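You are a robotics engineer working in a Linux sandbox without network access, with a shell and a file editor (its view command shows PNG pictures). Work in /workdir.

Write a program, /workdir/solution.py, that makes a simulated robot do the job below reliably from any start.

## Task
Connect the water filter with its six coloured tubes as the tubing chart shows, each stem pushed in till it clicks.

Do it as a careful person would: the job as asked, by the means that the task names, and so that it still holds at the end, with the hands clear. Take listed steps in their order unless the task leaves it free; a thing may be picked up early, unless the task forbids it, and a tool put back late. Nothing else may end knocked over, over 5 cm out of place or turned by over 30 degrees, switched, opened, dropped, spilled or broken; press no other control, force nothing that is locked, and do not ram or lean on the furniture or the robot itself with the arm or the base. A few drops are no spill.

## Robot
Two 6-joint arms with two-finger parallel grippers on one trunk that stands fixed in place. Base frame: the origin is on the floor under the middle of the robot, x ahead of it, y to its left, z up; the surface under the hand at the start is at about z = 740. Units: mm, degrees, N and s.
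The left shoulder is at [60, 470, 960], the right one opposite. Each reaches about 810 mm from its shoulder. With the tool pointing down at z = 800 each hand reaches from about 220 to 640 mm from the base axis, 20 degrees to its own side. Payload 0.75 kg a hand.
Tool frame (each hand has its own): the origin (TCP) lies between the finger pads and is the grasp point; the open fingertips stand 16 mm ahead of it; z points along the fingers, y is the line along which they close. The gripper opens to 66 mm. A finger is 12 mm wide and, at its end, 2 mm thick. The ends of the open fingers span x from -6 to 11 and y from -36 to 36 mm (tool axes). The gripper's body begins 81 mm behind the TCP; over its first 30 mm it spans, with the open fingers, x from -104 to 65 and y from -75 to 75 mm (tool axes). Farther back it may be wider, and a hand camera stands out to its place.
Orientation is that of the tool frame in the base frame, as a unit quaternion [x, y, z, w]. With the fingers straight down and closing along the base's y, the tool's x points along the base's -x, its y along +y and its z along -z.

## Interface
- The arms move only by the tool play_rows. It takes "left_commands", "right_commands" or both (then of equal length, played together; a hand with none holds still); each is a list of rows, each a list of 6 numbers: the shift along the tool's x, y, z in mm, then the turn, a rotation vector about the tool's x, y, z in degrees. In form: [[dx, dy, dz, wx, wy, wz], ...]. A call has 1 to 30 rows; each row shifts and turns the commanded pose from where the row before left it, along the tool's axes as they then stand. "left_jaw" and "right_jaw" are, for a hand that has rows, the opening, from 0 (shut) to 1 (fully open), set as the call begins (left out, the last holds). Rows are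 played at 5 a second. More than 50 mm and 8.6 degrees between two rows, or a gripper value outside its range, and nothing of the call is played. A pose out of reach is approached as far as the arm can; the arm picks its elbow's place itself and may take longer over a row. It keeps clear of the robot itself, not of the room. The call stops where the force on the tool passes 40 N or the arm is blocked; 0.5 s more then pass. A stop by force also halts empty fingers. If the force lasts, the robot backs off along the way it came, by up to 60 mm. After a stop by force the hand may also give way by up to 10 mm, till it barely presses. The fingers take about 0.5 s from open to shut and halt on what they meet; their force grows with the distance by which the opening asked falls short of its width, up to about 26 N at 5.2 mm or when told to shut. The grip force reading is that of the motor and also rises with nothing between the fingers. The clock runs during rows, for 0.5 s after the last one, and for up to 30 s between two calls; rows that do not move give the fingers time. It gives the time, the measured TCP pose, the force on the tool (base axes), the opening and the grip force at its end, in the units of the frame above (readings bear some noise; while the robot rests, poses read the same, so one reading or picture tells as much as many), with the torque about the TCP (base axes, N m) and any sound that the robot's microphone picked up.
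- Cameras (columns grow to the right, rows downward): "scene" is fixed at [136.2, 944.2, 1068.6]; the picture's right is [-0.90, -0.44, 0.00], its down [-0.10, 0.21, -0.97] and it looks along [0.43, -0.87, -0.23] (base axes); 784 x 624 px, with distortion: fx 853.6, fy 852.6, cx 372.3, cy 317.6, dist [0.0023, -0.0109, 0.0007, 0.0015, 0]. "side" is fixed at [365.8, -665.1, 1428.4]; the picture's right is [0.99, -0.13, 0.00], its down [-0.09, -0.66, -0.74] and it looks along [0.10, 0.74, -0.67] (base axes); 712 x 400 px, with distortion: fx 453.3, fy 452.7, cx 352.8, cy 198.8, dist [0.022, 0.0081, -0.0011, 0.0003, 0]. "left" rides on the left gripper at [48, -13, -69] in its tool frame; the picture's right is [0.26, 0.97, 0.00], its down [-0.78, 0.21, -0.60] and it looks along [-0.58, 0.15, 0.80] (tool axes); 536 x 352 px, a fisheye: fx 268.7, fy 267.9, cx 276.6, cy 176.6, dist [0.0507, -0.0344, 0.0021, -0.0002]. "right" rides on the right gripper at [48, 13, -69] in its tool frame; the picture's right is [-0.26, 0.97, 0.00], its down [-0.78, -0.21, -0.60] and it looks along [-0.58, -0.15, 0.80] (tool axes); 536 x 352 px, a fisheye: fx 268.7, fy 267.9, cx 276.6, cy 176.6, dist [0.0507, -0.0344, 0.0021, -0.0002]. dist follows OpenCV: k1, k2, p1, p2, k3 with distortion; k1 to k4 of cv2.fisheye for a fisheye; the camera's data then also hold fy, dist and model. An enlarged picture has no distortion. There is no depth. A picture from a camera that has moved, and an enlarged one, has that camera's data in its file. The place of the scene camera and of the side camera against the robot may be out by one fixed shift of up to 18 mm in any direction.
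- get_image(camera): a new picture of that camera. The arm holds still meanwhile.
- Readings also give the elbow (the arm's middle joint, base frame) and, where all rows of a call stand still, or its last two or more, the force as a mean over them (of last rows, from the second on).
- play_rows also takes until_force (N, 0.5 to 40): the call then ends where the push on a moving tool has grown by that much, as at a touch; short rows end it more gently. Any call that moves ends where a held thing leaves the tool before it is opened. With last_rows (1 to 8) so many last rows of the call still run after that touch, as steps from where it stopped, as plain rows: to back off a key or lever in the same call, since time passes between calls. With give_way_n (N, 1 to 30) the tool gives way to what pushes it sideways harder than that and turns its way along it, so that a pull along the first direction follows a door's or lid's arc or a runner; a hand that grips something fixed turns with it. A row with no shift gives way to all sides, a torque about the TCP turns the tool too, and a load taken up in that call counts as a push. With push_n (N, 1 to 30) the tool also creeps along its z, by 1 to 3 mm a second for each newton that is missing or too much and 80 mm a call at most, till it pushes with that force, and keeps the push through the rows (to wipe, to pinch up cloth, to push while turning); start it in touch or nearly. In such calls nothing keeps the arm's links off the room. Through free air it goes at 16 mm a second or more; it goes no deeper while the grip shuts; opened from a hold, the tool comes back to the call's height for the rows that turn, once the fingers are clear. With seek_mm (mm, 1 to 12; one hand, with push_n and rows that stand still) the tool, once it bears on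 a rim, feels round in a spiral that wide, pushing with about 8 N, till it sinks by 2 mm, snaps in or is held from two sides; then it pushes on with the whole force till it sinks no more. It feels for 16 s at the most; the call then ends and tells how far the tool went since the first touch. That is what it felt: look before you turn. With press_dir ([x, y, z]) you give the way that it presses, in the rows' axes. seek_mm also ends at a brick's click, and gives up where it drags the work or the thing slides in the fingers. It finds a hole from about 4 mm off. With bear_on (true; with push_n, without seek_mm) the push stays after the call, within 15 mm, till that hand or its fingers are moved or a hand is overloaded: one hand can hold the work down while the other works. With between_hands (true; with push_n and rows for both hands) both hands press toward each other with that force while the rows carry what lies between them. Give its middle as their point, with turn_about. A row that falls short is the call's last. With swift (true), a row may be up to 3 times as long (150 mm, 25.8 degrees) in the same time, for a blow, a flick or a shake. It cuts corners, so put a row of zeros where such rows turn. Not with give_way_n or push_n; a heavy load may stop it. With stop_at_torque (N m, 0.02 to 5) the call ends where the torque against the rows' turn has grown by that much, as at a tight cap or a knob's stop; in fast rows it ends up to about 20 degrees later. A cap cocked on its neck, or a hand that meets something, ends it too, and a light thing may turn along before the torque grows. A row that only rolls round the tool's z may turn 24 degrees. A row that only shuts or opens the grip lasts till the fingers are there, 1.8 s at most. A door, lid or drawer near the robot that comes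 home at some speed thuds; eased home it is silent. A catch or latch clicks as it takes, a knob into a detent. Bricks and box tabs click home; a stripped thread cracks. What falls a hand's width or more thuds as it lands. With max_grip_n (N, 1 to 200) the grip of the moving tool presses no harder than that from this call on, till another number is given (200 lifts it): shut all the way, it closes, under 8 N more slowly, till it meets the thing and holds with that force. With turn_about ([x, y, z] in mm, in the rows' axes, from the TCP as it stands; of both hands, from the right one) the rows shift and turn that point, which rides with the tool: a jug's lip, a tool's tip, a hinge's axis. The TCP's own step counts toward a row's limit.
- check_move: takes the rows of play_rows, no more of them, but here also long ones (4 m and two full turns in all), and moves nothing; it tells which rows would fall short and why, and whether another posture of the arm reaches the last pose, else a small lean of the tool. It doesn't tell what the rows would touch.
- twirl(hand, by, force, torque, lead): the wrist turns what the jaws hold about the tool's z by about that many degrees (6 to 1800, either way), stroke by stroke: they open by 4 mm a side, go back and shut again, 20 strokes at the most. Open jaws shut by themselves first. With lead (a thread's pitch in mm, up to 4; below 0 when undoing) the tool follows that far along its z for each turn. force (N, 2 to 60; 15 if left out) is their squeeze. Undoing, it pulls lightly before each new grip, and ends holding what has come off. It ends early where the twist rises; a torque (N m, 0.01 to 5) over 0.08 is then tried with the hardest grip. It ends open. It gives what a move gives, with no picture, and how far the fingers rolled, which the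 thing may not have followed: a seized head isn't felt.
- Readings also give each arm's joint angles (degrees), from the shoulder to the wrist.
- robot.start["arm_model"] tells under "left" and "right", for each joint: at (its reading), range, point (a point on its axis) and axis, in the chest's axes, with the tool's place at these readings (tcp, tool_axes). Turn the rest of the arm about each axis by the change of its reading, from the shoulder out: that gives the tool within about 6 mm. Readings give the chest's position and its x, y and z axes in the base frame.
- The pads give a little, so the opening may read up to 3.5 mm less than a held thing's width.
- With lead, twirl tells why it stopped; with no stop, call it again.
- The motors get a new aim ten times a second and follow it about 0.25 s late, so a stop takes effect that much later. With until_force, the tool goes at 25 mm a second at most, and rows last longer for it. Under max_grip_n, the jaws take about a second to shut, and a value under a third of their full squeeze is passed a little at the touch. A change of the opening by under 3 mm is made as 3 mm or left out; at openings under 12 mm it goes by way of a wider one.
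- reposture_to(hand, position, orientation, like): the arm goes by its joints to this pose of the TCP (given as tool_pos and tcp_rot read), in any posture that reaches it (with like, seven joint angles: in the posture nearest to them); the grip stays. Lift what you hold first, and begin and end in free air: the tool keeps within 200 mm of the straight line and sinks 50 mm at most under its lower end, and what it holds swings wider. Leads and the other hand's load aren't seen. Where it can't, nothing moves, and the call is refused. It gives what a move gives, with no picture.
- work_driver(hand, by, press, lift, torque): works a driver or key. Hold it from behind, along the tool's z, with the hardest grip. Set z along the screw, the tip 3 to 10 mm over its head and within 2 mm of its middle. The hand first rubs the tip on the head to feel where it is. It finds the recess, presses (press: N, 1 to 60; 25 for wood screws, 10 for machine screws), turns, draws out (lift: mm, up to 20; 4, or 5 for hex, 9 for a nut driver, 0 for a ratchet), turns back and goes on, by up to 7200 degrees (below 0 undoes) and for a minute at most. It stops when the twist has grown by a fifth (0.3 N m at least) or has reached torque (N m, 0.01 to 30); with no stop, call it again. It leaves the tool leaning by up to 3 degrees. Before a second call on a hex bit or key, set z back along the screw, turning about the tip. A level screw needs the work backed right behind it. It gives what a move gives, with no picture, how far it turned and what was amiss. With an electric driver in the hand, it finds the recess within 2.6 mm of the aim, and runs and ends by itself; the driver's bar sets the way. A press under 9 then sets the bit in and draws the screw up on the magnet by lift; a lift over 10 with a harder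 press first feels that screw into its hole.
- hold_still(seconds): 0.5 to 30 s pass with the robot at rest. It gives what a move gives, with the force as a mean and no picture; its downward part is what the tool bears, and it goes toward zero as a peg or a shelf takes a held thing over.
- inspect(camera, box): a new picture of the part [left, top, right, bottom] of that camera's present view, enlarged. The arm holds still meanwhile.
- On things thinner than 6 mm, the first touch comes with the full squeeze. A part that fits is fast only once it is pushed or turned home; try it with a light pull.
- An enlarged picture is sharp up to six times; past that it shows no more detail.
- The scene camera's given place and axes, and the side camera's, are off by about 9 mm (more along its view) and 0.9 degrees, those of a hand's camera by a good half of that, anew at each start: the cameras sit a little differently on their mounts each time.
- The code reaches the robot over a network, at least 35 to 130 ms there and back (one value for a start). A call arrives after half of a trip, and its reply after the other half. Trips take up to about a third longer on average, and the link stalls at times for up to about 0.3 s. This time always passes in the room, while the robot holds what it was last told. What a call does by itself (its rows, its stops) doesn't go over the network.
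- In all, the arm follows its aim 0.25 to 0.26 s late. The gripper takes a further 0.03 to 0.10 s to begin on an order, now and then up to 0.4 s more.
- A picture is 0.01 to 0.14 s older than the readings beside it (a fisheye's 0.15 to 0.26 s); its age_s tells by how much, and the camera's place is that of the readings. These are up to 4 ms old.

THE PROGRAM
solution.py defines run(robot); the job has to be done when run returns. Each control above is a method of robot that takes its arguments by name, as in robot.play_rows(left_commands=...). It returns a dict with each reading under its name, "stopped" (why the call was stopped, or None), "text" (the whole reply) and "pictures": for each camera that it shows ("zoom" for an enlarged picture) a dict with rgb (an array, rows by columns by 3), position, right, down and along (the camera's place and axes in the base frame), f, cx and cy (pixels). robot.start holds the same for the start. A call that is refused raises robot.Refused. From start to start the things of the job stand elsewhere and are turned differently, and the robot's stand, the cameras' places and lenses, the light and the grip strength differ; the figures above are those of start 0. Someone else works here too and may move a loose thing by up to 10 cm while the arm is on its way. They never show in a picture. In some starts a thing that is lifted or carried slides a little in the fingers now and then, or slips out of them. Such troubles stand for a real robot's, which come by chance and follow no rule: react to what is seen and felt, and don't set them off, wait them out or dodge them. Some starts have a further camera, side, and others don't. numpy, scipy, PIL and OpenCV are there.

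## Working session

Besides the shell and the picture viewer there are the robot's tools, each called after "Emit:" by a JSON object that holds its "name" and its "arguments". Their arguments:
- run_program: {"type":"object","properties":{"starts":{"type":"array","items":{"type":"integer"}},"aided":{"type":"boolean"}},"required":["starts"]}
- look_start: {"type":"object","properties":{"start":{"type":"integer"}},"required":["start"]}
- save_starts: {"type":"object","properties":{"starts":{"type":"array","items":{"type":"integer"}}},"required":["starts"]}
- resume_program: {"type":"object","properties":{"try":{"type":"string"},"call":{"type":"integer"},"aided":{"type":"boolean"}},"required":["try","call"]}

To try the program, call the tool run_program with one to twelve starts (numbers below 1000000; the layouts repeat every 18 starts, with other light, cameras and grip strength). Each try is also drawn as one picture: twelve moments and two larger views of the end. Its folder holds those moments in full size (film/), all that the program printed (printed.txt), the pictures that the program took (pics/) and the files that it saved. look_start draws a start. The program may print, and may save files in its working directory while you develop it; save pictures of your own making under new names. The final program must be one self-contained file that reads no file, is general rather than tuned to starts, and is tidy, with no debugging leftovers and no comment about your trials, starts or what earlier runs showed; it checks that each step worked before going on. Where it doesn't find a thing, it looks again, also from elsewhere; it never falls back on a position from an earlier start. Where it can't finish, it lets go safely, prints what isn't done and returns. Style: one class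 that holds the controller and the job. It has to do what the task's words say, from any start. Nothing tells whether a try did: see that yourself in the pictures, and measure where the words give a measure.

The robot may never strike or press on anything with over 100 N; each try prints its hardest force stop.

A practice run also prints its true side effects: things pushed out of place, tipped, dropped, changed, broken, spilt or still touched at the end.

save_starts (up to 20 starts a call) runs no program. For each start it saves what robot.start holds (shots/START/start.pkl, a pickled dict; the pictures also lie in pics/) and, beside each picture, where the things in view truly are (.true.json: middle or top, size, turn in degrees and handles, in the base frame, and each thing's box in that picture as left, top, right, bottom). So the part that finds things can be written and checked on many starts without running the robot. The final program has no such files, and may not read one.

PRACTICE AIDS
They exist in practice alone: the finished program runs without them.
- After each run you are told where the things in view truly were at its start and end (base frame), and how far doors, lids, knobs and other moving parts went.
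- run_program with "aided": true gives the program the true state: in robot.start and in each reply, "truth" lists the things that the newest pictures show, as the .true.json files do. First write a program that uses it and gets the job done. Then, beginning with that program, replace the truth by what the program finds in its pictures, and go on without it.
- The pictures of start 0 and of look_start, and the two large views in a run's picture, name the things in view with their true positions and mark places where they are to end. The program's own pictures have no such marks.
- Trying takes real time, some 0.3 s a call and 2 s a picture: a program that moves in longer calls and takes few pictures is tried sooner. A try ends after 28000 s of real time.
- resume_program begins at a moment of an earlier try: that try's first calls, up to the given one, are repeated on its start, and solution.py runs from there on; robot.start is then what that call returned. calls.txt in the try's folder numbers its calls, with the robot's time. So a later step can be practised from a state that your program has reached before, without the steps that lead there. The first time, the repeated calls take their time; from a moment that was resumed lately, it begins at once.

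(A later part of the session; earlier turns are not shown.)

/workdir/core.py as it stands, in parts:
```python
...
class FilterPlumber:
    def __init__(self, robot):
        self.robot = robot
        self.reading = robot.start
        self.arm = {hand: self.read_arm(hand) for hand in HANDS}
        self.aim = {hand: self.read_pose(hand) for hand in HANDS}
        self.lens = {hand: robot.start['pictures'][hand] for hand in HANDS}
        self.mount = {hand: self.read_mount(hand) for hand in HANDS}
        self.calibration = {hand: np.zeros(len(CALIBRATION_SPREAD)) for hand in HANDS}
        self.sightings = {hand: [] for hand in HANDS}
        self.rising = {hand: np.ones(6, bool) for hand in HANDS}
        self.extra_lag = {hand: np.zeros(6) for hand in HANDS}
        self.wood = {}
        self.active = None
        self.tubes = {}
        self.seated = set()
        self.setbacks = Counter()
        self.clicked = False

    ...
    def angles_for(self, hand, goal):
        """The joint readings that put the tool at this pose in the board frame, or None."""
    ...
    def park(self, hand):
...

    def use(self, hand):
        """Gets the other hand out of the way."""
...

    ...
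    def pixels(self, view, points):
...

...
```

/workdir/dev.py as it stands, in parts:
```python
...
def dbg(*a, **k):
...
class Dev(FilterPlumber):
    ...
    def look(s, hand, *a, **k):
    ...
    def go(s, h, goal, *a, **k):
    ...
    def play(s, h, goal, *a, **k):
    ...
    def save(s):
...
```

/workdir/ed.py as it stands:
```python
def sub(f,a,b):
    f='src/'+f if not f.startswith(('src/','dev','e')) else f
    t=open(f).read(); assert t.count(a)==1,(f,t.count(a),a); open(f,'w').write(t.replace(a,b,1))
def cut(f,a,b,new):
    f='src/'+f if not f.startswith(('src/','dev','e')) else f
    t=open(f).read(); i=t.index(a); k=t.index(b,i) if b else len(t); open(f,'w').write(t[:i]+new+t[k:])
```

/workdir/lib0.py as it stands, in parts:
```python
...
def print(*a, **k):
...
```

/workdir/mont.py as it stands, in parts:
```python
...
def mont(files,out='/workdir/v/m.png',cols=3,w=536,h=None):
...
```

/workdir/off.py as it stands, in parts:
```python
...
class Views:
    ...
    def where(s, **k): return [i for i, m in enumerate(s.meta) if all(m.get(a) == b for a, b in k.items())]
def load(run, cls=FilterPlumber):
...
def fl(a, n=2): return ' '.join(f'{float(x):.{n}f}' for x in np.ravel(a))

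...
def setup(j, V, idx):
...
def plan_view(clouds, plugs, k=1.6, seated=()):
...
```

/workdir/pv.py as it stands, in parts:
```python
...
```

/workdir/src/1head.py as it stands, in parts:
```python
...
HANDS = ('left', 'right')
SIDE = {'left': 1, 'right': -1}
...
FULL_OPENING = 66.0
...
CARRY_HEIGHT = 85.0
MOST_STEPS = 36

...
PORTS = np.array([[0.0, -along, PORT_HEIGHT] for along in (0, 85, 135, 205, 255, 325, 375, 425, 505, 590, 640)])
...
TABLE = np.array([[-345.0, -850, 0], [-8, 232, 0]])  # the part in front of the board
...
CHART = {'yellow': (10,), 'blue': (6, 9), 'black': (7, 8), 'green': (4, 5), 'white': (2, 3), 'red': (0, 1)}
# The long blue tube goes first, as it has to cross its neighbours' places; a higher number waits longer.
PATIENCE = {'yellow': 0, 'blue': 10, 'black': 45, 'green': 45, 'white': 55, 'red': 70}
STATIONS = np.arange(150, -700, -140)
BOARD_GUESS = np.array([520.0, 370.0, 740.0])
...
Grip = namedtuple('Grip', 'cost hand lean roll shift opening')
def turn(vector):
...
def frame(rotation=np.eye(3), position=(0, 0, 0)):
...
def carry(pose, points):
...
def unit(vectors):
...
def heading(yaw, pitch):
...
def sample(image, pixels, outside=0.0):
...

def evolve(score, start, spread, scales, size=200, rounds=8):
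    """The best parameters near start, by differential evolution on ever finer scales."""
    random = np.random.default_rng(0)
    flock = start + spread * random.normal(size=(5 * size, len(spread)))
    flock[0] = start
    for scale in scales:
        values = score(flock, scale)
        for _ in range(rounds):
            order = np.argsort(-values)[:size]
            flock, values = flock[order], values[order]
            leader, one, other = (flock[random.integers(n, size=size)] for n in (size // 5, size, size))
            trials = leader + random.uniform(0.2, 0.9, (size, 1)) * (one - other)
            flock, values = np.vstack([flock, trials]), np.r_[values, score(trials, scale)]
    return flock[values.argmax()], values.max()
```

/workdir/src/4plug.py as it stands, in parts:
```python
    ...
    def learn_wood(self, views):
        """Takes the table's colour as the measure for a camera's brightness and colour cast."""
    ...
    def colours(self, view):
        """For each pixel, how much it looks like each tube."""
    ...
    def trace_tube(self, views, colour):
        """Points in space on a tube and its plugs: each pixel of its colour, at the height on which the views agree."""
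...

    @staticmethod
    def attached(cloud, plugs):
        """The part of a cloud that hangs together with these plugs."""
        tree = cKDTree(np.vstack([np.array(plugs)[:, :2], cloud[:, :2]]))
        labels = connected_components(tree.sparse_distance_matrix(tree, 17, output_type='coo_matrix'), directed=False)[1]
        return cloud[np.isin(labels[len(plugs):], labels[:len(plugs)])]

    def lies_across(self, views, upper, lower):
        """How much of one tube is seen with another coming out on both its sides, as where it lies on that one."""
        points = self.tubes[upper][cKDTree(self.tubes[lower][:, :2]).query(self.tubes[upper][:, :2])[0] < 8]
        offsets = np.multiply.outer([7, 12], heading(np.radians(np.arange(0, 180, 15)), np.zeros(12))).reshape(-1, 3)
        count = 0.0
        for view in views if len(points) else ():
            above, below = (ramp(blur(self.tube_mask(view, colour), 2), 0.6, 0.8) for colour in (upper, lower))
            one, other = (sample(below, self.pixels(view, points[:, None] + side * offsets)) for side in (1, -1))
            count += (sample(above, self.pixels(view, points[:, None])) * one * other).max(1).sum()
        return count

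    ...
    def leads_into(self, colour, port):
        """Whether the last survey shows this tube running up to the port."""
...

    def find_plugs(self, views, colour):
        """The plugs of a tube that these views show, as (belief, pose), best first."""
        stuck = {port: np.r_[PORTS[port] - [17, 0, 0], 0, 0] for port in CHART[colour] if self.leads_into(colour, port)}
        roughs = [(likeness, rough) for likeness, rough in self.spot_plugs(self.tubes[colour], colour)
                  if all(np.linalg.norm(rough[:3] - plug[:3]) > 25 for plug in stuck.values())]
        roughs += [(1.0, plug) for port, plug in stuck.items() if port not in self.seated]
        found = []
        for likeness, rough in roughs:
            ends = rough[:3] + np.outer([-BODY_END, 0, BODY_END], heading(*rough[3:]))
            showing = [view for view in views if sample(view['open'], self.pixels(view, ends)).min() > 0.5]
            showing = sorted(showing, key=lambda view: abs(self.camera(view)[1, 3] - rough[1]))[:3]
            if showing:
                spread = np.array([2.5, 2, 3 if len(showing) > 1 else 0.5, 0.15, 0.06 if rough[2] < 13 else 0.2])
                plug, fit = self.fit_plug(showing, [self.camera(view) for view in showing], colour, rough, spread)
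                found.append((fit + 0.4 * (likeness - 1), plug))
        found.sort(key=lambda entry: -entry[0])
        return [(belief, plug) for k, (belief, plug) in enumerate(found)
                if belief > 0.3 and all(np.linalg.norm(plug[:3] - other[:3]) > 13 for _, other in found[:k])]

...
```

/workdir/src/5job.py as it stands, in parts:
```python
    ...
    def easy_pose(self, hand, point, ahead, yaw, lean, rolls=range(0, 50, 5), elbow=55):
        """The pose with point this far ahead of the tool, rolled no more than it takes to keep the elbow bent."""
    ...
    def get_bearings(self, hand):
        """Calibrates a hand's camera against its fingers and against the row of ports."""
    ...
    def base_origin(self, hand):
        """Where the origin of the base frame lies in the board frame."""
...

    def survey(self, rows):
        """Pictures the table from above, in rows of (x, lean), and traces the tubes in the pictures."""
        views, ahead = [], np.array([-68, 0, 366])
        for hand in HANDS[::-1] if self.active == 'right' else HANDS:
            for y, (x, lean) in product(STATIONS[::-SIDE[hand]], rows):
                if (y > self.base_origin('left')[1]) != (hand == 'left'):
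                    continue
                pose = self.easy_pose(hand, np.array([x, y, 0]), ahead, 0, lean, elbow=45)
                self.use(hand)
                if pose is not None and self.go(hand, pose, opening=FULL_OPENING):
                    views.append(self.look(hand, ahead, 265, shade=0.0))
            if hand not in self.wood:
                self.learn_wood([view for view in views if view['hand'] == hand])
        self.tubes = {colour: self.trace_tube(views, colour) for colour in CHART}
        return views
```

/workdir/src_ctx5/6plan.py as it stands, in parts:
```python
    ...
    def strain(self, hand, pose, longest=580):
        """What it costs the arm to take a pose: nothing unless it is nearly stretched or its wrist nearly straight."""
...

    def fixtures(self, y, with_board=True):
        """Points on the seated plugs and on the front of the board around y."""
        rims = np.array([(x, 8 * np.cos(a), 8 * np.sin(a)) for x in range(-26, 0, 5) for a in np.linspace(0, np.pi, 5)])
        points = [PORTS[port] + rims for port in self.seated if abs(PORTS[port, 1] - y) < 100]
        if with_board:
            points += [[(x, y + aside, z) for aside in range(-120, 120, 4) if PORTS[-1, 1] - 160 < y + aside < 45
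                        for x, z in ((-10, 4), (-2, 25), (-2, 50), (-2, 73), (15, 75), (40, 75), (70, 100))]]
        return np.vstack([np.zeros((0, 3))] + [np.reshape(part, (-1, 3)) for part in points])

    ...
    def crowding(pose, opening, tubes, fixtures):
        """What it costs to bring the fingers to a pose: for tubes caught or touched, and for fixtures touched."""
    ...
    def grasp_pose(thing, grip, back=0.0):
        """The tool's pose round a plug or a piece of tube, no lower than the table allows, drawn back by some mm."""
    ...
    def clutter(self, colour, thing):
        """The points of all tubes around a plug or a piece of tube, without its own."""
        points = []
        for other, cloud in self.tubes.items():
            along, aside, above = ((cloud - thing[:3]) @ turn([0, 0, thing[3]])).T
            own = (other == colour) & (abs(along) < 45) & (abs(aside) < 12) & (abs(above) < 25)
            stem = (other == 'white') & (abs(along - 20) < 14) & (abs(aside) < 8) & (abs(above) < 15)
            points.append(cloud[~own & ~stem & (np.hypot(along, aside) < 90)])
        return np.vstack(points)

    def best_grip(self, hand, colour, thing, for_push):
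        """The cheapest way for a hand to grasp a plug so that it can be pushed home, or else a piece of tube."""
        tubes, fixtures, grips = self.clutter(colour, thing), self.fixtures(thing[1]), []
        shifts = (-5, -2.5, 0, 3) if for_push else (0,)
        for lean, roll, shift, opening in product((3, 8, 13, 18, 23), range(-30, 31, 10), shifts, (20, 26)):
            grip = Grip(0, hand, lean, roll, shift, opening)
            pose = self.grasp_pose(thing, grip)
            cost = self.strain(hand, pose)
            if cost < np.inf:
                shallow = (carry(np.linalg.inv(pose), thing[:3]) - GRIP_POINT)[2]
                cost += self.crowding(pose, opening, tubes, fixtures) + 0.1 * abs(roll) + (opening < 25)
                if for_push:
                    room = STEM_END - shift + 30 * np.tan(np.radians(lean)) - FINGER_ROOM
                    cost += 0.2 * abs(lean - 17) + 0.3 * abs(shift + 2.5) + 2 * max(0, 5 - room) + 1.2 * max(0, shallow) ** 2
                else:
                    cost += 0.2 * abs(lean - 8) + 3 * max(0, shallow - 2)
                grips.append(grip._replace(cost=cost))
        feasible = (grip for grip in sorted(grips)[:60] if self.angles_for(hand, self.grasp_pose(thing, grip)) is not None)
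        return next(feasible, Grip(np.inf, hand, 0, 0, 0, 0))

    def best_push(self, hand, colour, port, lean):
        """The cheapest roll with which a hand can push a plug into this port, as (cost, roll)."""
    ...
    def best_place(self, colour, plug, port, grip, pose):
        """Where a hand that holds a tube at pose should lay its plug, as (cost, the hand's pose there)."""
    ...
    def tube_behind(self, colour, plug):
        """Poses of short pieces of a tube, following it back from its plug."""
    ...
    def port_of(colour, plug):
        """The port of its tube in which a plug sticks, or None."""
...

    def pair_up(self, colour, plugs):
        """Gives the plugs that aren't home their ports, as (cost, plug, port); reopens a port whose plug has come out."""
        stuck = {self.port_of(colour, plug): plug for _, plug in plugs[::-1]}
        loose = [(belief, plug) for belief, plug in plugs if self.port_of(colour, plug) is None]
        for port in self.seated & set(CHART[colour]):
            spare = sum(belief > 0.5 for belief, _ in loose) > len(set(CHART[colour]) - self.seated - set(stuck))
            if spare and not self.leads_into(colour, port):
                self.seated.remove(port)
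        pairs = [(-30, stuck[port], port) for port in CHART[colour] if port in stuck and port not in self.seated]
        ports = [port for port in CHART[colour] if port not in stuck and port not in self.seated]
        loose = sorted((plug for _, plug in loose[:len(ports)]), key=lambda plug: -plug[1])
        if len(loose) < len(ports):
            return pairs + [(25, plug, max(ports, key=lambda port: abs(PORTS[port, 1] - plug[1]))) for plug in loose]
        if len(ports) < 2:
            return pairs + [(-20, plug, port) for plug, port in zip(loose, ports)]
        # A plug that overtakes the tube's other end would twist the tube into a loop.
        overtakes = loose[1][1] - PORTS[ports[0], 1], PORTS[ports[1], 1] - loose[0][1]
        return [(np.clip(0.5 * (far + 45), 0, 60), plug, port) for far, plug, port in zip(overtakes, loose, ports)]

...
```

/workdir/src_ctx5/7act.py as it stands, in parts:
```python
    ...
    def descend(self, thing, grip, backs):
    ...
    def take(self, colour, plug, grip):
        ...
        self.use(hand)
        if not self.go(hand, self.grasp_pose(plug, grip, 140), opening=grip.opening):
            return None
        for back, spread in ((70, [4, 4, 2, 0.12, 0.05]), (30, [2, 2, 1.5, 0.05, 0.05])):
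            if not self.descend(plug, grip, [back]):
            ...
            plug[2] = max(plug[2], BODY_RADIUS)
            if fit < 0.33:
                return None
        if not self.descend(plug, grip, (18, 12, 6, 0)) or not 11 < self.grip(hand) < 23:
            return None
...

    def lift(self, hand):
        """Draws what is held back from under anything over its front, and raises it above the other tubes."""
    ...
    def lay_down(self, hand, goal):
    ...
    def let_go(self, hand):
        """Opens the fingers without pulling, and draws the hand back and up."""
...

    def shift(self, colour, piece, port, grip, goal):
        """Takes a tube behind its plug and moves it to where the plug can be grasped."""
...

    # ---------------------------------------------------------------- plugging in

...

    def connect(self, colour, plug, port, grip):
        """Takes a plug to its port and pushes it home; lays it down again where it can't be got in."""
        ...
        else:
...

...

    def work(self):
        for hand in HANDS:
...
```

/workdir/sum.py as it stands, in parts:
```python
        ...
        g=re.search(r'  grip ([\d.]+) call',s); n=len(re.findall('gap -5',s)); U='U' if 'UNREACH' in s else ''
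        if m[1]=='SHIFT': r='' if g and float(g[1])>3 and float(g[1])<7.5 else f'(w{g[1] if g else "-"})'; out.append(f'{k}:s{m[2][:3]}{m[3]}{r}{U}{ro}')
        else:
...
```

```bash
cd /workdir; python3 - <<'E'
from ed import *
# ---- head
sub('1head.py','MOST_STEPS = 36','MOST_STEPS = 45')
cut('1head.py','# The long blue tube goes first','STATIONS =','''# Ports are served from right to left, but blue after black, as its loop hangs over the black tube's place.
ORDER = (10, 8, 7, 9, 6, 5, 4, 3, 2, 1, 0)
# Loose tubes wait side by side in that order, so that none is dragged over another or ends up under a loop.
LANES = {'red': 155, 'white': 10, 'green': -150, 'blue': -305, 'black': -470}
WAITING_X = -80.0
# A survey takes a picture at each station of a row, given by the x it aims at and the hand's lean.
FRONT_ROW, BACK_ROW = (-105, 5), (-215, -12)
''')
sub('1head.py','''        self.tubes = {}
''','''        self.tubes = {}
        self.plugs = {}
        self.doubts = []
''')
sub('1head.py','''def evolve(''','''def yaw_of(vector):
    return np.arctan2(vector[1], vector[0])


def evolve(''')
# ---- plugs
sub('4plug.py','''                found.append((fit + 0.4 * (likeness - 1), plug))''','''                along, aside, _ = ((self.tubes[colour] - plug[:3]) @ turn([0, 0, plug[3]])).T
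                fan = (abs(np.hypot(along, aside) - 42) < 5) & (abs(aside) < 25)
                tail = min(1, (fan & (along < 0)).sum() / 10) - min(1, (fan & (along > 0)).sum() / 10)
                doubts = sum(kind == colour and np.linalg.norm(place - plug[:3]) < 15 for kind, place in self.doubts)
                found.append((fit + 0.4 * (likeness - 1) + 0.2 * (tail - 1) - 0.1 * doubts, plug))''')
sub('4plug.py','''            if showing:
''','''            if showing and (TABLE[0, :2] < rough[:2]).all() and rough[1] < TABLE[1, 1]:
''')
cut('4plug.py','    @staticmethod\n    def attached(','    def lies_across','''    @staticmethod
    def attached(cloud, anchors):
        """The part of a cloud that hangs together with any of these points."""
        tree = cKDTree(np.vstack([anchors, cloud])[:, :2])
        labels = connected_components(tree.sparse_distance_matrix(tree, 20, output_type='coo_matrix'), directed=False)[1]
        return cloud[np.isin(labels[len(anchors):], labels[:len(anchors)])]

''')
# ---- survey
cut('5job.py','    def survey(',None,'''    def survey(self, x, lean):
        """Pictures the table from above, and finds the tubes and their plugs in the pictures."""
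        views, ahead = [], np.array([-68, 0, 366])
        for hand in HANDS[::-1] if self.active == 'right' else HANDS:
            for y in STATIONS[::-SIDE[hand]]:
                if (y > self.base_origin('left')[1]) == (hand == 'left'):
                    pose = self.easy_pose(hand, np.array([x, y, 0]), ahead, 0, lean, elbow=45)
                    self.use(hand)
                    if pose is not None and self.go(hand, pose, opening=FULL_OPENING):
                        views.append(self.look(hand, ahead, 265, shade=0.0))
            own = [view for view in views if view['hand'] == hand]
            if own and hand not in self.wood:
                self.learn_wood(own)
        for colour, ports in CHART.items():
            self.tubes[colour] = self.trace_tube(views, colour)
            self.plugs[colour] = self.find_plugs(views, colour)
            anchors = [plug[:3] for _, plug in self.plugs[colour][:len(ports)]]
            anchors += [PORTS[port] - [35, 0, 0] for port in self.seated.intersection(ports)]
            if anchors:
                self.tubes[colour] = self.attached(self.tubes[colour], anchors)
        return views

''')
# ---- plan
sub('6plan.py','''        """Points on the seated plugs and on the front of the board around y."""''','''        """Points around y on the seated plugs, the front of the board and the edge of the robot's stand."""''')
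sub('6plan.py','''        return np.vstack([np.zeros((0, 3))] + [np.reshape''','''            points += [[(self.base_origin('left')[0] + 145, y + aside, z) for aside in range(-150, 151, 15) for z in (100, 145)]]
        return np.vstack([np.zeros((0, 3))] + [np.reshape''')
sub('6plan.py','''            stem = (other == 'white') & (abs(along - 20) < 14) & (abs(aside) < 8) & (abs(above) < 15)
            points.append(cloud[~own & ~stem & (np.hypot(along, aside) < 90)])''','''            points.append(cloud[~own & (np.hypot(along, aside) < 90)])''')
sub('6plan.py','range(-30, 31, 10), shifts','range(-40, 41, 10), shifts')
sub('6plan.py','''        feasible = (grip for grip in sorted(grips)[:60] if self.angles_for(hand, self.grasp_pose(thing, grip)) is not None)
''','''        feasible = (grip for grip in sorted(grips)[:60]
                    if self.reaches(hand, (self.grasp_pose(thing, grip, back) for back in (0, 120))))
''')
sub('6plan.py','''    def fixtures(''','''    def reaches(self, hand, poses):
        return all(self.angles_for(hand, pose) is not None for pose in poses)

    def fixtures(''')
cut('6plan.py','    def pair_up(',None,'''    def pair_up(self, colour):
        """Gives the plugs that aren't home their ports, as (plug, port); reopens a port whose plug has come out."""
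        stuck = {self.port_of(colour, plug): plug for _, plug in self.plugs[colour][::-1]}
        loose = [(belief, plug) for belief, plug in self.plugs[colour] if self.port_of(colour, plug) is None]
        for port in self.seated.intersection(CHART[colour]):
            spare = sum(belief > 0.5 for belief, _ in loose) > len(set(CHART[colour]) - self.seated - set(stuck))
            if spare and not self.leads_into(colour, port):
                self.seated.remove(port)
        pairs = [(stuck[port], port) for port in CHART[colour] if port in stuck and port not in self.seated]
        ports = [port for port in CHART[colour] if port not in stuck and port not in self.seated]

        def rightness(plug):
            """How far the rest of the tube lies to the left of a plug."""
            return (self.tubes[colour].mean(0) - plug[:3]) @ heading(plug[3] + np.pi / 2, 0.0)

        loose = sorted((plug for _, plug in loose[:len(ports)]), key=rightness)
        if len(loose) == 1 and rightness(loose[0]) > 0:
            ports.reverse()
        for plug, port in zip(loose, ports):
            # The yaw is counted so that turning it back to zero leaves no loop in the tube.
            middle = np.pi / 2 if port == CHART[colour][0] else -np.pi / 2
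            pairs.append((np.r_[plug[:3], (plug[3] - middle + np.pi) % (2 * np.pi) + middle - np.pi, plug[4]], port))
        return pairs

    def choose_plug(self):
        """The cheapest step toward connecting a plug, as (action, arguments), or None where none is found."""
        best = np.inf, None
        for colour in CHART:
            for plug, port in self.pair_up(colour):
                stuck = self.port_of(colour, plug) is not None
                base = 40 * ORDER.index(port) - 100 * stuck
                for hand in HANDS:
                    cost = base + 15 * self.setbacks['connect', port] + 150 * max(0, abs(plug[3]) - 2.1)
                    if cost < best[0]:
                        grip = self.best_grip(hand, colour, plug, True)
                        cost += grip.cost + self.best_push(hand, colour, port, grip.lean)[0]
                        if cost < best[0]:
                            best = cost, (self.connect, (colour, plug, port, grip))
                cost = base + 25 + 15 * self.setbacks['shift', port]
                if cost < best[0] and not stuck:
                    holds = [(self.best_grip(hand, colour, piece, False), k, piece)
                             for k, piece in enumerate(self.tube_behind(colour, plug)) for hand in HANDS]
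                    for grip, k, piece in sorted(holds, key=lambda hold: hold[0].cost + 1.5 * hold[1])[:3]:
                        if cost + grip.cost < best[0]:
                            price, goal = self.best_place(colour, plug, port, grip, self.grasp_pose(piece, grip))
                            if cost + grip.cost + 1.5 * k + price < best[0]:
                                best = cost + grip.cost + 1.5 * k + price, (self.shift, (colour, piece, port, grip, goal))
        return best[1]

    # ---------------------------------------------------------------- sorting the loose tubes

    def loose_tubes(self):
        """The tubes that are in no port and may still be moved as a whole, as {colour: poses of its plugs}."""
        plugs = {colour: np.array([plug for _, plug in self.plugs[colour][:2]]) for colour in LANES}
        return {colour: ends for colour, ends in plugs.items()
                if len(ends) and len(self.tubes[colour]) > 100 and self.setbacks['move', colour] < 5
                and self.seated.isdisjoint(CHART[colour]) and all(self.port_of(colour, plug) is None for plug in ends)}

    def untidy(self, views):
        """The loose tubes that are out of their lanes, twisted, hard to grasp or lying on another."""
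        tubes = {}
        for colour, ends in self.loose_tubes().items():
            low, high = np.percentile(self.tubes[colour][:, 1], [1, 99]) - LANES[colour]
            if (high > 90 or low < -90 and colour != 'black' or np.linalg.norm(ends[0, :2] - ends[-1, :2]) < 35
                    or sum(self.setbacks['connect', port] for port in CHART[colour]) > 1 or self.beneath(views, colour)):
                tubes[colour] = ends
        return tubes

    def beneath(self, views, colour):
        """The tubes that this one lies on."""
        return [other for other in CHART if other != colour and self.lies_across(views, colour, other) > 4]

    def in_lane(self, colour, y, length=185):
        """Whether this tube takes up room that another would need to lie straight at y."""
        along, aside, _ = (self.tubes[colour] - [WAITING_X, y, 0]).T
        return ((abs(aside) < 58) & (along < 35) & (along > -length - 15)).sum() > 10

    def holds_near_bend(self, colour, ends):
        """Ways to pinch a loose tube at or near its bend, as (grip, piece), best first."""
        cloud, holds = self.tubes[colour], []
        distance = np.linalg.norm(cloud[:, None, :2] - ends[:, :2], axis=2).mean(1)
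        short, taken = np.sort(distance)[-10] - 3 - distance, []
        for index in np.argsort(abs(short)):
            near = cloud[np.linalg.norm(cloud[:, :2] - cloud[index, :2], axis=1) < 12]
            place = np.r_[near[:, :2].mean(0), max(3, np.median(near[:, 2]) - 5)]
            if short[index] > 35:
                break
            if any(np.linalg.norm(place - other) < 12 for other in taken) or place[0] < TABLE[0, 0] + 5:
                continue
            taken.append(place)
            tangent = np.linalg.eigh(np.cov(near[:, :2].T, bias=True))[1][:, 1]
            tubes = self.clutter(colour, np.r_[place, yaw_of(tangent), 0])
            fixtures = self.fixtures(place[1])
            for side, lean, roll, hand in product((1, -1), (5, 18, 30), (-15, 0, 15), HANDS):
                piece, grip = np.r_[place, yaw_of(side * tangent), 0], Grip(0, hand, lean, roll, 0, 24)
                pose = self.grasp_pose(piece, grip)
                if self.strain(hand, pose) < np.inf and heading(piece[3], 0.0) @ [1, -SIDE[hand], 0] > 0:
                    cost = self.crowding(pose, grip.opening, tubes, fixtures) + 0.6 * abs(short[index]) + 0.1 * (lean + abs(roll))
                    holds.append((grip._replace(cost=cost), piece))
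        return sorted(holds, key=lambda hold: hold[0].cost)

    def carry_path(self, ends, piece, grip, y):
        """The hand's poses that peel a tube off the table, let it hang, and lay it down with its plugs ahead at y."""
        middle = np.r_[ends[:, :2].mean(0), 0]
        length = np.linalg.norm(ends[:, :2] - piece[:2], axis=1).max()
        axis = unit(heading(ends[:, 3], 0 * ends[:, 3]).mean(0) + unit((middle - piece[:3]) * [1, 1, 0]))
        start = self.grasp_pose(piece, grip)
        end = frame(turn([0, 0, -yaw_of(axis)]), (WAITING_X, y, 5 - piece[2])) @ frame(position=-middle) @ start
        arc = [(0.7 * length * (1 - np.cos(a)), length * np.sin(a)) for a in np.radians([0, 15, 30, 50, 70])]
        arc.append((arc[-1][0], length + 85))
        return ([frame(position=ahead * axis + [0, 0, up]) @ start for ahead, up in arc[1:]]
                + [frame(position=(ahead, 0, up)) @ end for ahead, up in arc[::-1]])

    def choose_move(self, views):
        """The best move of an untidy tube toward its lane, topmost tubes first, as (action, arguments), or None."""
        untidy, best = self.untidy(views), (np.inf, None)
        beneath = {colour: self.beneath(views, colour) for colour in CHART}
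        for colour, ends in untidy.items():
            if any(colour in beneath[other] and other not in beneath[colour] for other in CHART):
                continue
            others = [other for other in untidy if other != colour]
            blocks = beneath[colour] or any(self.in_lane(colour, LANES[other]) for other in others)
            now, holds = abs(self.tubes[colour][:, 1].mean() - LANES[colour]), self.holds_near_bend(colour, ends)
            for y in sorted(range(-520, 176, 15), key=lambda y: abs(y - LANES[colour])):
                miss = abs(y - LANES[colour])
                base = 0.3 * miss + 15 * self.setbacks['move', colour]
                base += 30 * (miss > 45) * (1 + any(abs(y - LANES[other]) < 110 for other in others))
                if miss > max(45, now - 60) and not blocks or any(self.in_lane(other, y) for other in CHART if other != colour):
                    continue
                for grip, piece in holds:
                    if base + grip.cost > best[0] or grip.cost > 60:
                        break
                    path = self.carry_path(ends, piece, grip, y)
                    cost = base + grip.cost + max(self.strain(grip.hand, pose) for pose in path[::2] + path[5::5])
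                    if cost < best[0]:
                        cost += self.crowding(path[-1], grip.opening, np.zeros((0, 3)), self.fixtures(y))
                    if cost < best[0] and self.reaches(grip.hand, path + [self.grasp_pose(piece, grip, 120)]):
                        best = cost, (self.move, (colour, ends, piece, grip, y))
        return best[1]

''')
# ---- act
sub('7act.py','self.grasp_pose(plug, grip, 140)','self.grasp_pose(plug, grip, 120)')
sub('7act.py','((70, [4, 4, 2, 0.12, 0.05]), (30, [2, 2, 1.5, 0.05, 0.05]))','((70, [4, 4, 2, 0.12, 0.1]), (30, [2, 2, 1.5, 0.05, 0.07]))')
sub('7act.py','''            if fit < 0.33:
                return None
        if not self.descend''','''            if fit < 0.28:
                self.doubts.append((colour, plug[:3]))
                return None
        if not self.descend''')
cut('7act.py','    def shift(','    # ---------------------------------------------------------------- plugging in','''    def pinch(self, colour, piece, grip):
        """Centres the fingers on a piece of tube by a close look and pinches it; gives the piece's pose, or None."""
        hand, asides = grip.hand, np.arange(-25, 25.1, 0.5)
        self.use(hand)
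        if not (self.go(hand, self.grasp_pose(piece, grip, 120), opening=grip.opening) and self.descend(piece, grip, [45])):
            return None
        view = self.look(hand, carry(np.linalg.inv(self.where(hand)), piece[:3]), 170)
        across = np.outer(asides, heading(piece[3] + np.pi / 2, 0.0))
        grid = piece[:3] + across[:, None] + np.outer(range(-6, 7, 2), heading(piece[3], 0.0))
        profile = sample(self.colours(view)[colour] * view['open'], self.pixels(view, grid)).mean(1)
        profile = np.convolve(profile, np.ones(13) / 13, 'same') - 0.01 * abs(asides)
        piece = piece + np.r_[across[profile.argmax()], 0, 0]
        if profile.max() > 0.2:
            for deeper in (1, 4):
                self.play(hand, self.aim[hand], grip.opening)
                if not (self.descend(piece, grip, (20, 10, 3))
                        and self.go(hand, self.grasp_pose(piece, grip._replace(opening=12), -deeper), opening=12)):
                    return None
                if self.grip(hand, 14) > 3:
                    return piece
        return None

    def shift(self, colour, piece, port, grip, goal):
        """Takes a tube behind its plug and moves it to where the plug can be grasped."""
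        hand = grip.hand
        self.setbacks['shift', port] += 1
        self.setbacks['connect', port] //= 2
        if self.pinch(colour, piece, grip) is not None:
            if np.linalg.norm(goal[:3, 3] - self.where(hand)[:3, 3]) < 100:
                self.go(hand, frame(position=(0, 0, 6)) @ goal, step=10)
            elif self.lift(hand):
                self.lay_down(hand, goal)
        self.let_go(hand)

    def move(self, colour, ends, piece, grip, y):
        """Lifts a loose tube by its bend and lays it down straight at y."""
        self.setbacks['move', colour] += 1
        piece = self.pinch(colour, piece, grip)
        if piece is not None and all(self.go(grip.hand, pose, step=20) for pose in self.carry_path(ends, piece, grip, y)):
            for port in CHART[colour]:
                self.setbacks['connect', port] = 0
        self.let_go(grip.hand)

''')
cut('7act.py','    def work(',None,'''    def next_step(self):
        views = self.survey(*FRONT_ROW)
        step = self.choose_plug()
        if len(self.seated) < len(PORTS) and (step is None or self.untidy(views)):
            step = self.choose_move(self.survey(*BACK_ROW)) or step or self.choose_plug()
        return step

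    def work(self):
        for hand in HANDS:
            self.park(hand)
        if all(self.get_bearings(hand) for hand in HANDS):
            for _ in range(MOST_STEPS):
                step = self.next_step()
                if step is None:
                    break
                action, arguments = step
                action(*arguments)
        self.park(self.active)
        for colour, ports in CHART.items():
            for port in set(ports) - self.seated:
                print(f'Not done: the {colour} tube is not home in port {port}.')

''')
# ---- dev
cut('dev.py','    def find_plugs(','    def connect(','''    def survey(s, *a):
        v = super().survey(*a); s.surveys.append(dict(views=[x['i'] for x in v], plugs=dict(s.plugs), tubes={c: p.astype(np.float16) for c, p in s.tubes.items()})); return v
    def next_step(s):
        before = set(s.seated); t = time.process_time(); s.surveys = []; r = super().next_step()
        s.steps.append(dict(s.surveys[-1], surveys=s.surveys, seated=before, setbacks=Counter(s.setbacks), n=s.robot.n,
                            step=r and (0, r[0].__name__, [tuple(a) if isinstance(a, Grip) else a for a in r[1]])))
        dbg(f'STEP {len(s.steps) - 1} views {s.surveys[0]["views"][0]}-{s.surveys[-1]["views"][-1]} call {s.robot.n} t {s.reading["t"]:.0f} cpu {time.process_time() - t:.0f} seated {sorted(s.seated)}' + (f' REOPENED {before - s.seated}' if before - s.seated else ''))
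        if r and r[0].__name__ == 'move':
            c, ends, piece, g, y = r[1]; dbg(f'MOVE {c} port {y} cost 0 at {fl(piece[:3], 0)} {np.degrees(piece[3]):.0f} grip {g.cost:.0f} {g.hand} {fl(g[2:], 0)}')
        elif r:
            a = r[1]; g = a[3]; dbg(f'{r[0].__name__.upper()} {a[0]} port {a[2]} cost 0 at {fl(a[1][:3], 0)} {fl(np.degrees(a[1][3:]), 0)} grip {g.cost:.0f} {g.hand} {fl(g[2:], 0)}' + (f' -> {fl(a[4][:3, 3], 0)}' if len(a) > 4 else ''))
        s.save(); return r
    def pinch(s, colour, piece, grip):
        r = super().pinch(colour, piece, grip); dbg('  pinch', None if r is None else fl(r[:3] - piece[:3])); return r
''')
t=open('sum.py').read().replace("(CONNECT|SHIFT) (\\w+) port (\\d+)","(CONNECT|SHIFT|MOVE) (\\w+) port (-?\\d+)").replace("if m[1]=='SHIFT': r=","g=(list(re.finditer(r'  grip ([\\d.]+) call',s)) or [None])[-1]; U+='S'*('STOP' in s)+'T'*('THUD' in s)\n        if m[1]!='CONNECT': r=").replace("out.append(f'{k}:s{m[2][:3]}","out.append(f'{k}:{m[1][0].lower()}{m[2][:3]}").replace("out=[]\n","out=[]\n    if 'Traceback' in open(run+'/dbg.txt').read(): out.append('EXC')\n")
open('sum.py','w').write(t)
open('pv.py','w').write('''# pv.py run:step[:survey]...  : plan views of logged surveys
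from off import *
import sys
ims=[]; C={}
for a in sys.argv[1:]:
    r,k,*w=a.split(':'); run=sorted(glob.glob(f'runs/*_start{r}'))[-1] if '_' not in r else 'runs/'+r.replace('_','_start')
    if run not in C: C[run]=pickle.load(open(run+'/D.pkl','rb'))
    s=C[run]['steps'][int(k)]; v=s['surveys'][int(w[0])] if w else s; im=plan_view({c:p.astype(float) for c,p in v['tubes'].items()},v['plugs'],1.1,s['seated'])[40:530]
    st=s['step']; top=lambda p:(int((240-p[1])*1.1),int((120-p[0])*1.1)-40)
    if st:
        p=st[2][2 if st[1]=='move' else 1]; cv2.circle(im,top(p),14,(0,255,255),2)
        if len(st[2])>4: cv2.arrowedLine(im,top(p),top((-240,st[2][4]) if st[1]=='move' else st[2][4][:3,3]),(0,255,255),2)
    cv2.putText(im,f"{a} {st and (st[1],st[2][0],st[2][4 if st[1]=='move' else 2])}",(5,480),0,1,(0,255,255),2); ims.append(im)
mont(ims,cols=3,w=520)
''')
E
./mk.sh; cat > t29.py <<'E'
# simulate the sorting on logged back-row surveys
from off import *
import sys
def perceive(j,views):
    for colour, ports in CHART.items():
        j.tubes[colour] = j.trace_tube(views, colour); j.plugs[colour] = j.find_plugs(views, colour)
        anchors = [plug[:3] for _, plug in j.plugs[colour][:len(ports)]] + [PORTS[port] - [35, 0, 0] for port in j.seated.intersection(ports)]
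        if anchors: j.tubes[colour] = j.attached(j.tubes[colour], anchors)
if __name__=='__main__':
  for r in sys.argv[1:]:
    j,V=load(glob.glob(f'runs/02[78]_start{r}')[0]); views=setup(j,V,V.D['steps'][1]['views']); perceive(j,views)
    B={c:j.beneath(views,c) for c in CHART}; j.beneath=lambda v,c:B[c]; out=[]; t=time.time()
    for k in range(10):
        st=j.choose_move(views)
        if not st: break
        c,ends,piece,g,y=st[1]; out.append(f'{c}>{y}({g.hand[0]}{g.lean},{g.roll} c{g.cost:.0f})'); j.setbacks['move',c]+=1; B[c]=[]
        for o in B: B[o]=[x for x in B[o] if x!=c]
        L=185 if c=='blue' else 155; a=np.linspace(0,np.pi,40); x=np.arange(-80-L+34,-68,1.5)
        U=np.vstack([np.c_[x,0*x+34],np.c_[x,0*x-34],np.c_[-80-L+34-34*np.sin(a),34*np.cos(a)]]); U=np.vstack([U+d for d in ((0,0),(2,2),(-2,-2),(2,-2))])
        j.tubes[c]=np.c_[U+[0,y],0*U[:,0]+5]; j.plugs[c]=[(1,np.array([-80,y+s*34,7.5,0,0.])) for s in (1,-1)]
    print(r,f'{time.time()-t:.0f}s',' '.join(out),'LEFT',list(j.untidy(views)),flush=True)
E
python3 t29.py 18 19 20 21 22 23 24 25 26 > /tmp/a.txt 2>&1 & python3 t29.py 27 28 29 30 31 32 33 34 35 > /tmp/b.txt 2>&1; wait; cat /tmp/a.txt /tmp/b.txt
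```

```text
Traceback (most recent call last):
  File "/workdir/t29.py", line 11, in <module>
    j,V=load(glob.glob(f'runs/02[78]_start{r}')[0]); views=setup(j,V,V.D['steps'][1]['views']); perceive(j,views)
                                                                                                ~~~~~~~~^^^^^^^^^
  File "/workdir/t29.py", line 6, in perceive
    j.tubes[colour] = j.trace_tube(views, colour); j.plugs[colour] = j.find_plugs(views, colour)
                                                   ^^^^^^^
AttributeError: 'FilterPlumber' object has no attribute 'plugs'
Traceback (most recent call last):
  File "/workdir/t29.py", line 11, in <module>
    j,V=load(glob.glob(f'runs/02[78]_start{r}')[0]); views=setup(j,V,V.D['steps'][1]['views']); perceive(j,views)
                                                                                                ~~~~~~~~^^^^^^^^^
  File "/workdir/t29.py", line 6, in perceive
    j.tubes[colour] = j.trace_tube(views, colour); j.plugs[colour] = j.find_plugs(views, colour)
                                                   ^^^^^^^
AttributeError: 'FilterPlumber' object has no attribute 'plugs'Traceback (most recent call last):
  File "<stdin>", line 12, in <module>
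  File "/workdir/ed.py", line 3, in sub
    t=open(f).read(); assert t.count(a)==1,(f,t.count(a),a); open(f,'w').write(t.replace(a,b,1))
                             ^^^^^^^^^^^^^
AssertionError: ('src/1head.py', 0, '        self.tubes = {}\n')
```

```bash
cd /workdir; grep -n "self.tubes = {}" src/*; ls -t /tmp/bash_jobs.$UID/ | head -3; d=$(ls -td /tmp/bash_jobs.$UID/*/ | sed -n 2p); ls -la $d; grep -l "holds_near_bend" -r /tmp 2>/dev/null | head
```

```text
src/2arm.py:15:        self.tubes = {}
7223f8b461b4
total 424
drwxr-xr-x  9 agent agent  4096 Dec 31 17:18 .
drwxr-xr-x 22 root  root   4096 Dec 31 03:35 ..
-rw-r--r--  1 agent agent   612 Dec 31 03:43 an1.py
-rw-r--r--  1 agent agent   406 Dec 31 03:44 an2.py
-rw-r--r--  1 agent agent   736 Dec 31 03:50 an3.py
-rw-r--r--  1 agent agent   916 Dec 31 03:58 an4.py
-rw-r--r--  1 agent agent  1429 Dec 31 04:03 an5.py
-rw-r--r--  1 agent agent   897 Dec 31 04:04 an6.py
-rw-r--r--  1 agent agent  1981 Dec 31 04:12 an7.py
-rwxr-xr-x  1 agent agent   230 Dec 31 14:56 brief.sh
-rw-r--r--  1 agent agent  1776 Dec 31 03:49 cam.py
-rw-r--r--  1 agent agent 61308 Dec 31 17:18 core.py
-rw-r--r--  1 agent agent  5688 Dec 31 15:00 dev.py
-rw-r--r--  1 agent agent    10 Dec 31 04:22 e0.py
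-rw-r--r--  1 agent agent  1333 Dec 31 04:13 e1.py
-rw-r--r--  1 agent agent  1395 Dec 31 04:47 e2.py
-rw-r--r--  1 agent agent  1484 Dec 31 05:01 e3.py
-rw-r--r--  1 agent agent   679 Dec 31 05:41 e4.py
-rw-r--r--  1 agent agent  1028 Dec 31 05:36 e5.py
-rw-r--r--  1 agent agent   880 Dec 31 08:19 e6.py
-rw-r--r--  1 agent agent  1320 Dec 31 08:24 e7.py
-rw-r--r--  1 agent agent  1485 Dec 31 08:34 e8.py
-rw-r--r--  1 agent agent   366 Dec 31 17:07 e9.py
-rw-r--r--  1 agent agent   361 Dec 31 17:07 ed.py
-rwxr-xr-x  1 agent agent   184 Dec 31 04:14 fm.sh
-rw-r--r--  1 agent agent  5885 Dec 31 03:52 lib0.py
-rwxr-xr-x  1 agent agent   118 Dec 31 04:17 mk.sh
-rw-r--r--  1 agent agent   792 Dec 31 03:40 mont.py
-rw-r--r--  1 agent agent  2739 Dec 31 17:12 off.py
drwxr-xr-x  2 agent agent  4096 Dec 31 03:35 pics
-rw-r--r--  1 agent agent   792 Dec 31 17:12 pv.py
drwxr-xr-x 68 agent agent  4096 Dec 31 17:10 runs
-rw-r--r--  1 agent agent  5050 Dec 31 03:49 sfm.py
-rw-r--r--  1 agent agent  2238 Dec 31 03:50 sfm2.py
drwxr-xr-x 20 agent agent  4096 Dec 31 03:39 shots
-rw-r--r--  1 agent agent   920 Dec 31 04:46 show.py
-rw-r--r--  1 agent agent 65034 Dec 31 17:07 solution.py
drwxr-xr-x  2 agent agent  4096 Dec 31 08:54 src
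drwxr-xr-x  2 agent agent  4096 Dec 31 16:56 src_ctx5
-rwxr-xr-x  1 agent agent   303 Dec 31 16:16 st.sh
drwxr-xr-x  3 agent agent  4096 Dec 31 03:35 start0
-rw-r--r--  1 agent agent  1030 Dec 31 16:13 sum.py
-rw-r--r--  1 agent agent  1026 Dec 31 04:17 t1.py
-rw-r--r--  1 agent agent  1191 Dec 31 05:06 t10.py
-rw-r--r--  1 agent agent  1019 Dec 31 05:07 t11.py
-rw-r--r--  1 agent agent  1045 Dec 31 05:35 t12.py
-rw-r--r--  1 agent agent   878 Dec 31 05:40 t13.py
-rw-r--r--  1 agent agent  1039 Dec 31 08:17 t14.py
-rw-r--r--  1 agent agent   616 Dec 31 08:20 t15.py
-rw-r--r--  1 agent agent   983 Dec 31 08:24 t16.py
-rw-r--r--  1 agent agent   348 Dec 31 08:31 t17.py
-rw-r--r--  1 agent agent  1503 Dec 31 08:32 t18.py
-rw-r--r--  1 agent agent   796 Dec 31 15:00 t19.py
-rw-r--r--  1 agent agent  1118 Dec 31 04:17 t2.py
-rw-r--r--  1 agent agent   526 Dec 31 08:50 t20.py
-rw-r--r--  1 agent agent   640 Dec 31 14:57 t21.py
-rw-r--r--  1 agent agent   438 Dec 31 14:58 t22.py
-rw-r--r--  1 agent agent   826 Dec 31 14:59 t23.py
-rw-r--r--  1 agent agent  1383 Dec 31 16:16 t24.py
-rw-r--r--  1 agent agent  1246 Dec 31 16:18 t25.py
-rw-r--r--  1 agent agent  1370 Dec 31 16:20 t26.py
-rw-r--r--  1 agent agent   761 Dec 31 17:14 t27.py
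-rw-r--r--  1 agent agent   660 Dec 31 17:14 t28.py
-rw-r--r--  1 agent agent  1435 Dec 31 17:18 t29.py
-rw-r--r--  1 agent agent   860 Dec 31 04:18 t3.py
-rw-r--r--  1 agent agent  1311 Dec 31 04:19 t4.py
-rw-r--r--  1 agent agent   931 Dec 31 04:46 t5.py
-rw-r--r--  1 agent agent  1478 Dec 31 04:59 t6.py
-rw-r--r--  1 agent agent   700 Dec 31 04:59 t7.py
-rw-r--r--  1 agent agent   400 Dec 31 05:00 t8.py
-rw-r--r--  1 agent agent  2723 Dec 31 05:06 t9.py
-rw-r--r--  1 agent agent  1572 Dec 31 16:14 tv.py
drwxr-xr-x  2 agent agent  4096 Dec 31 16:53 v
```

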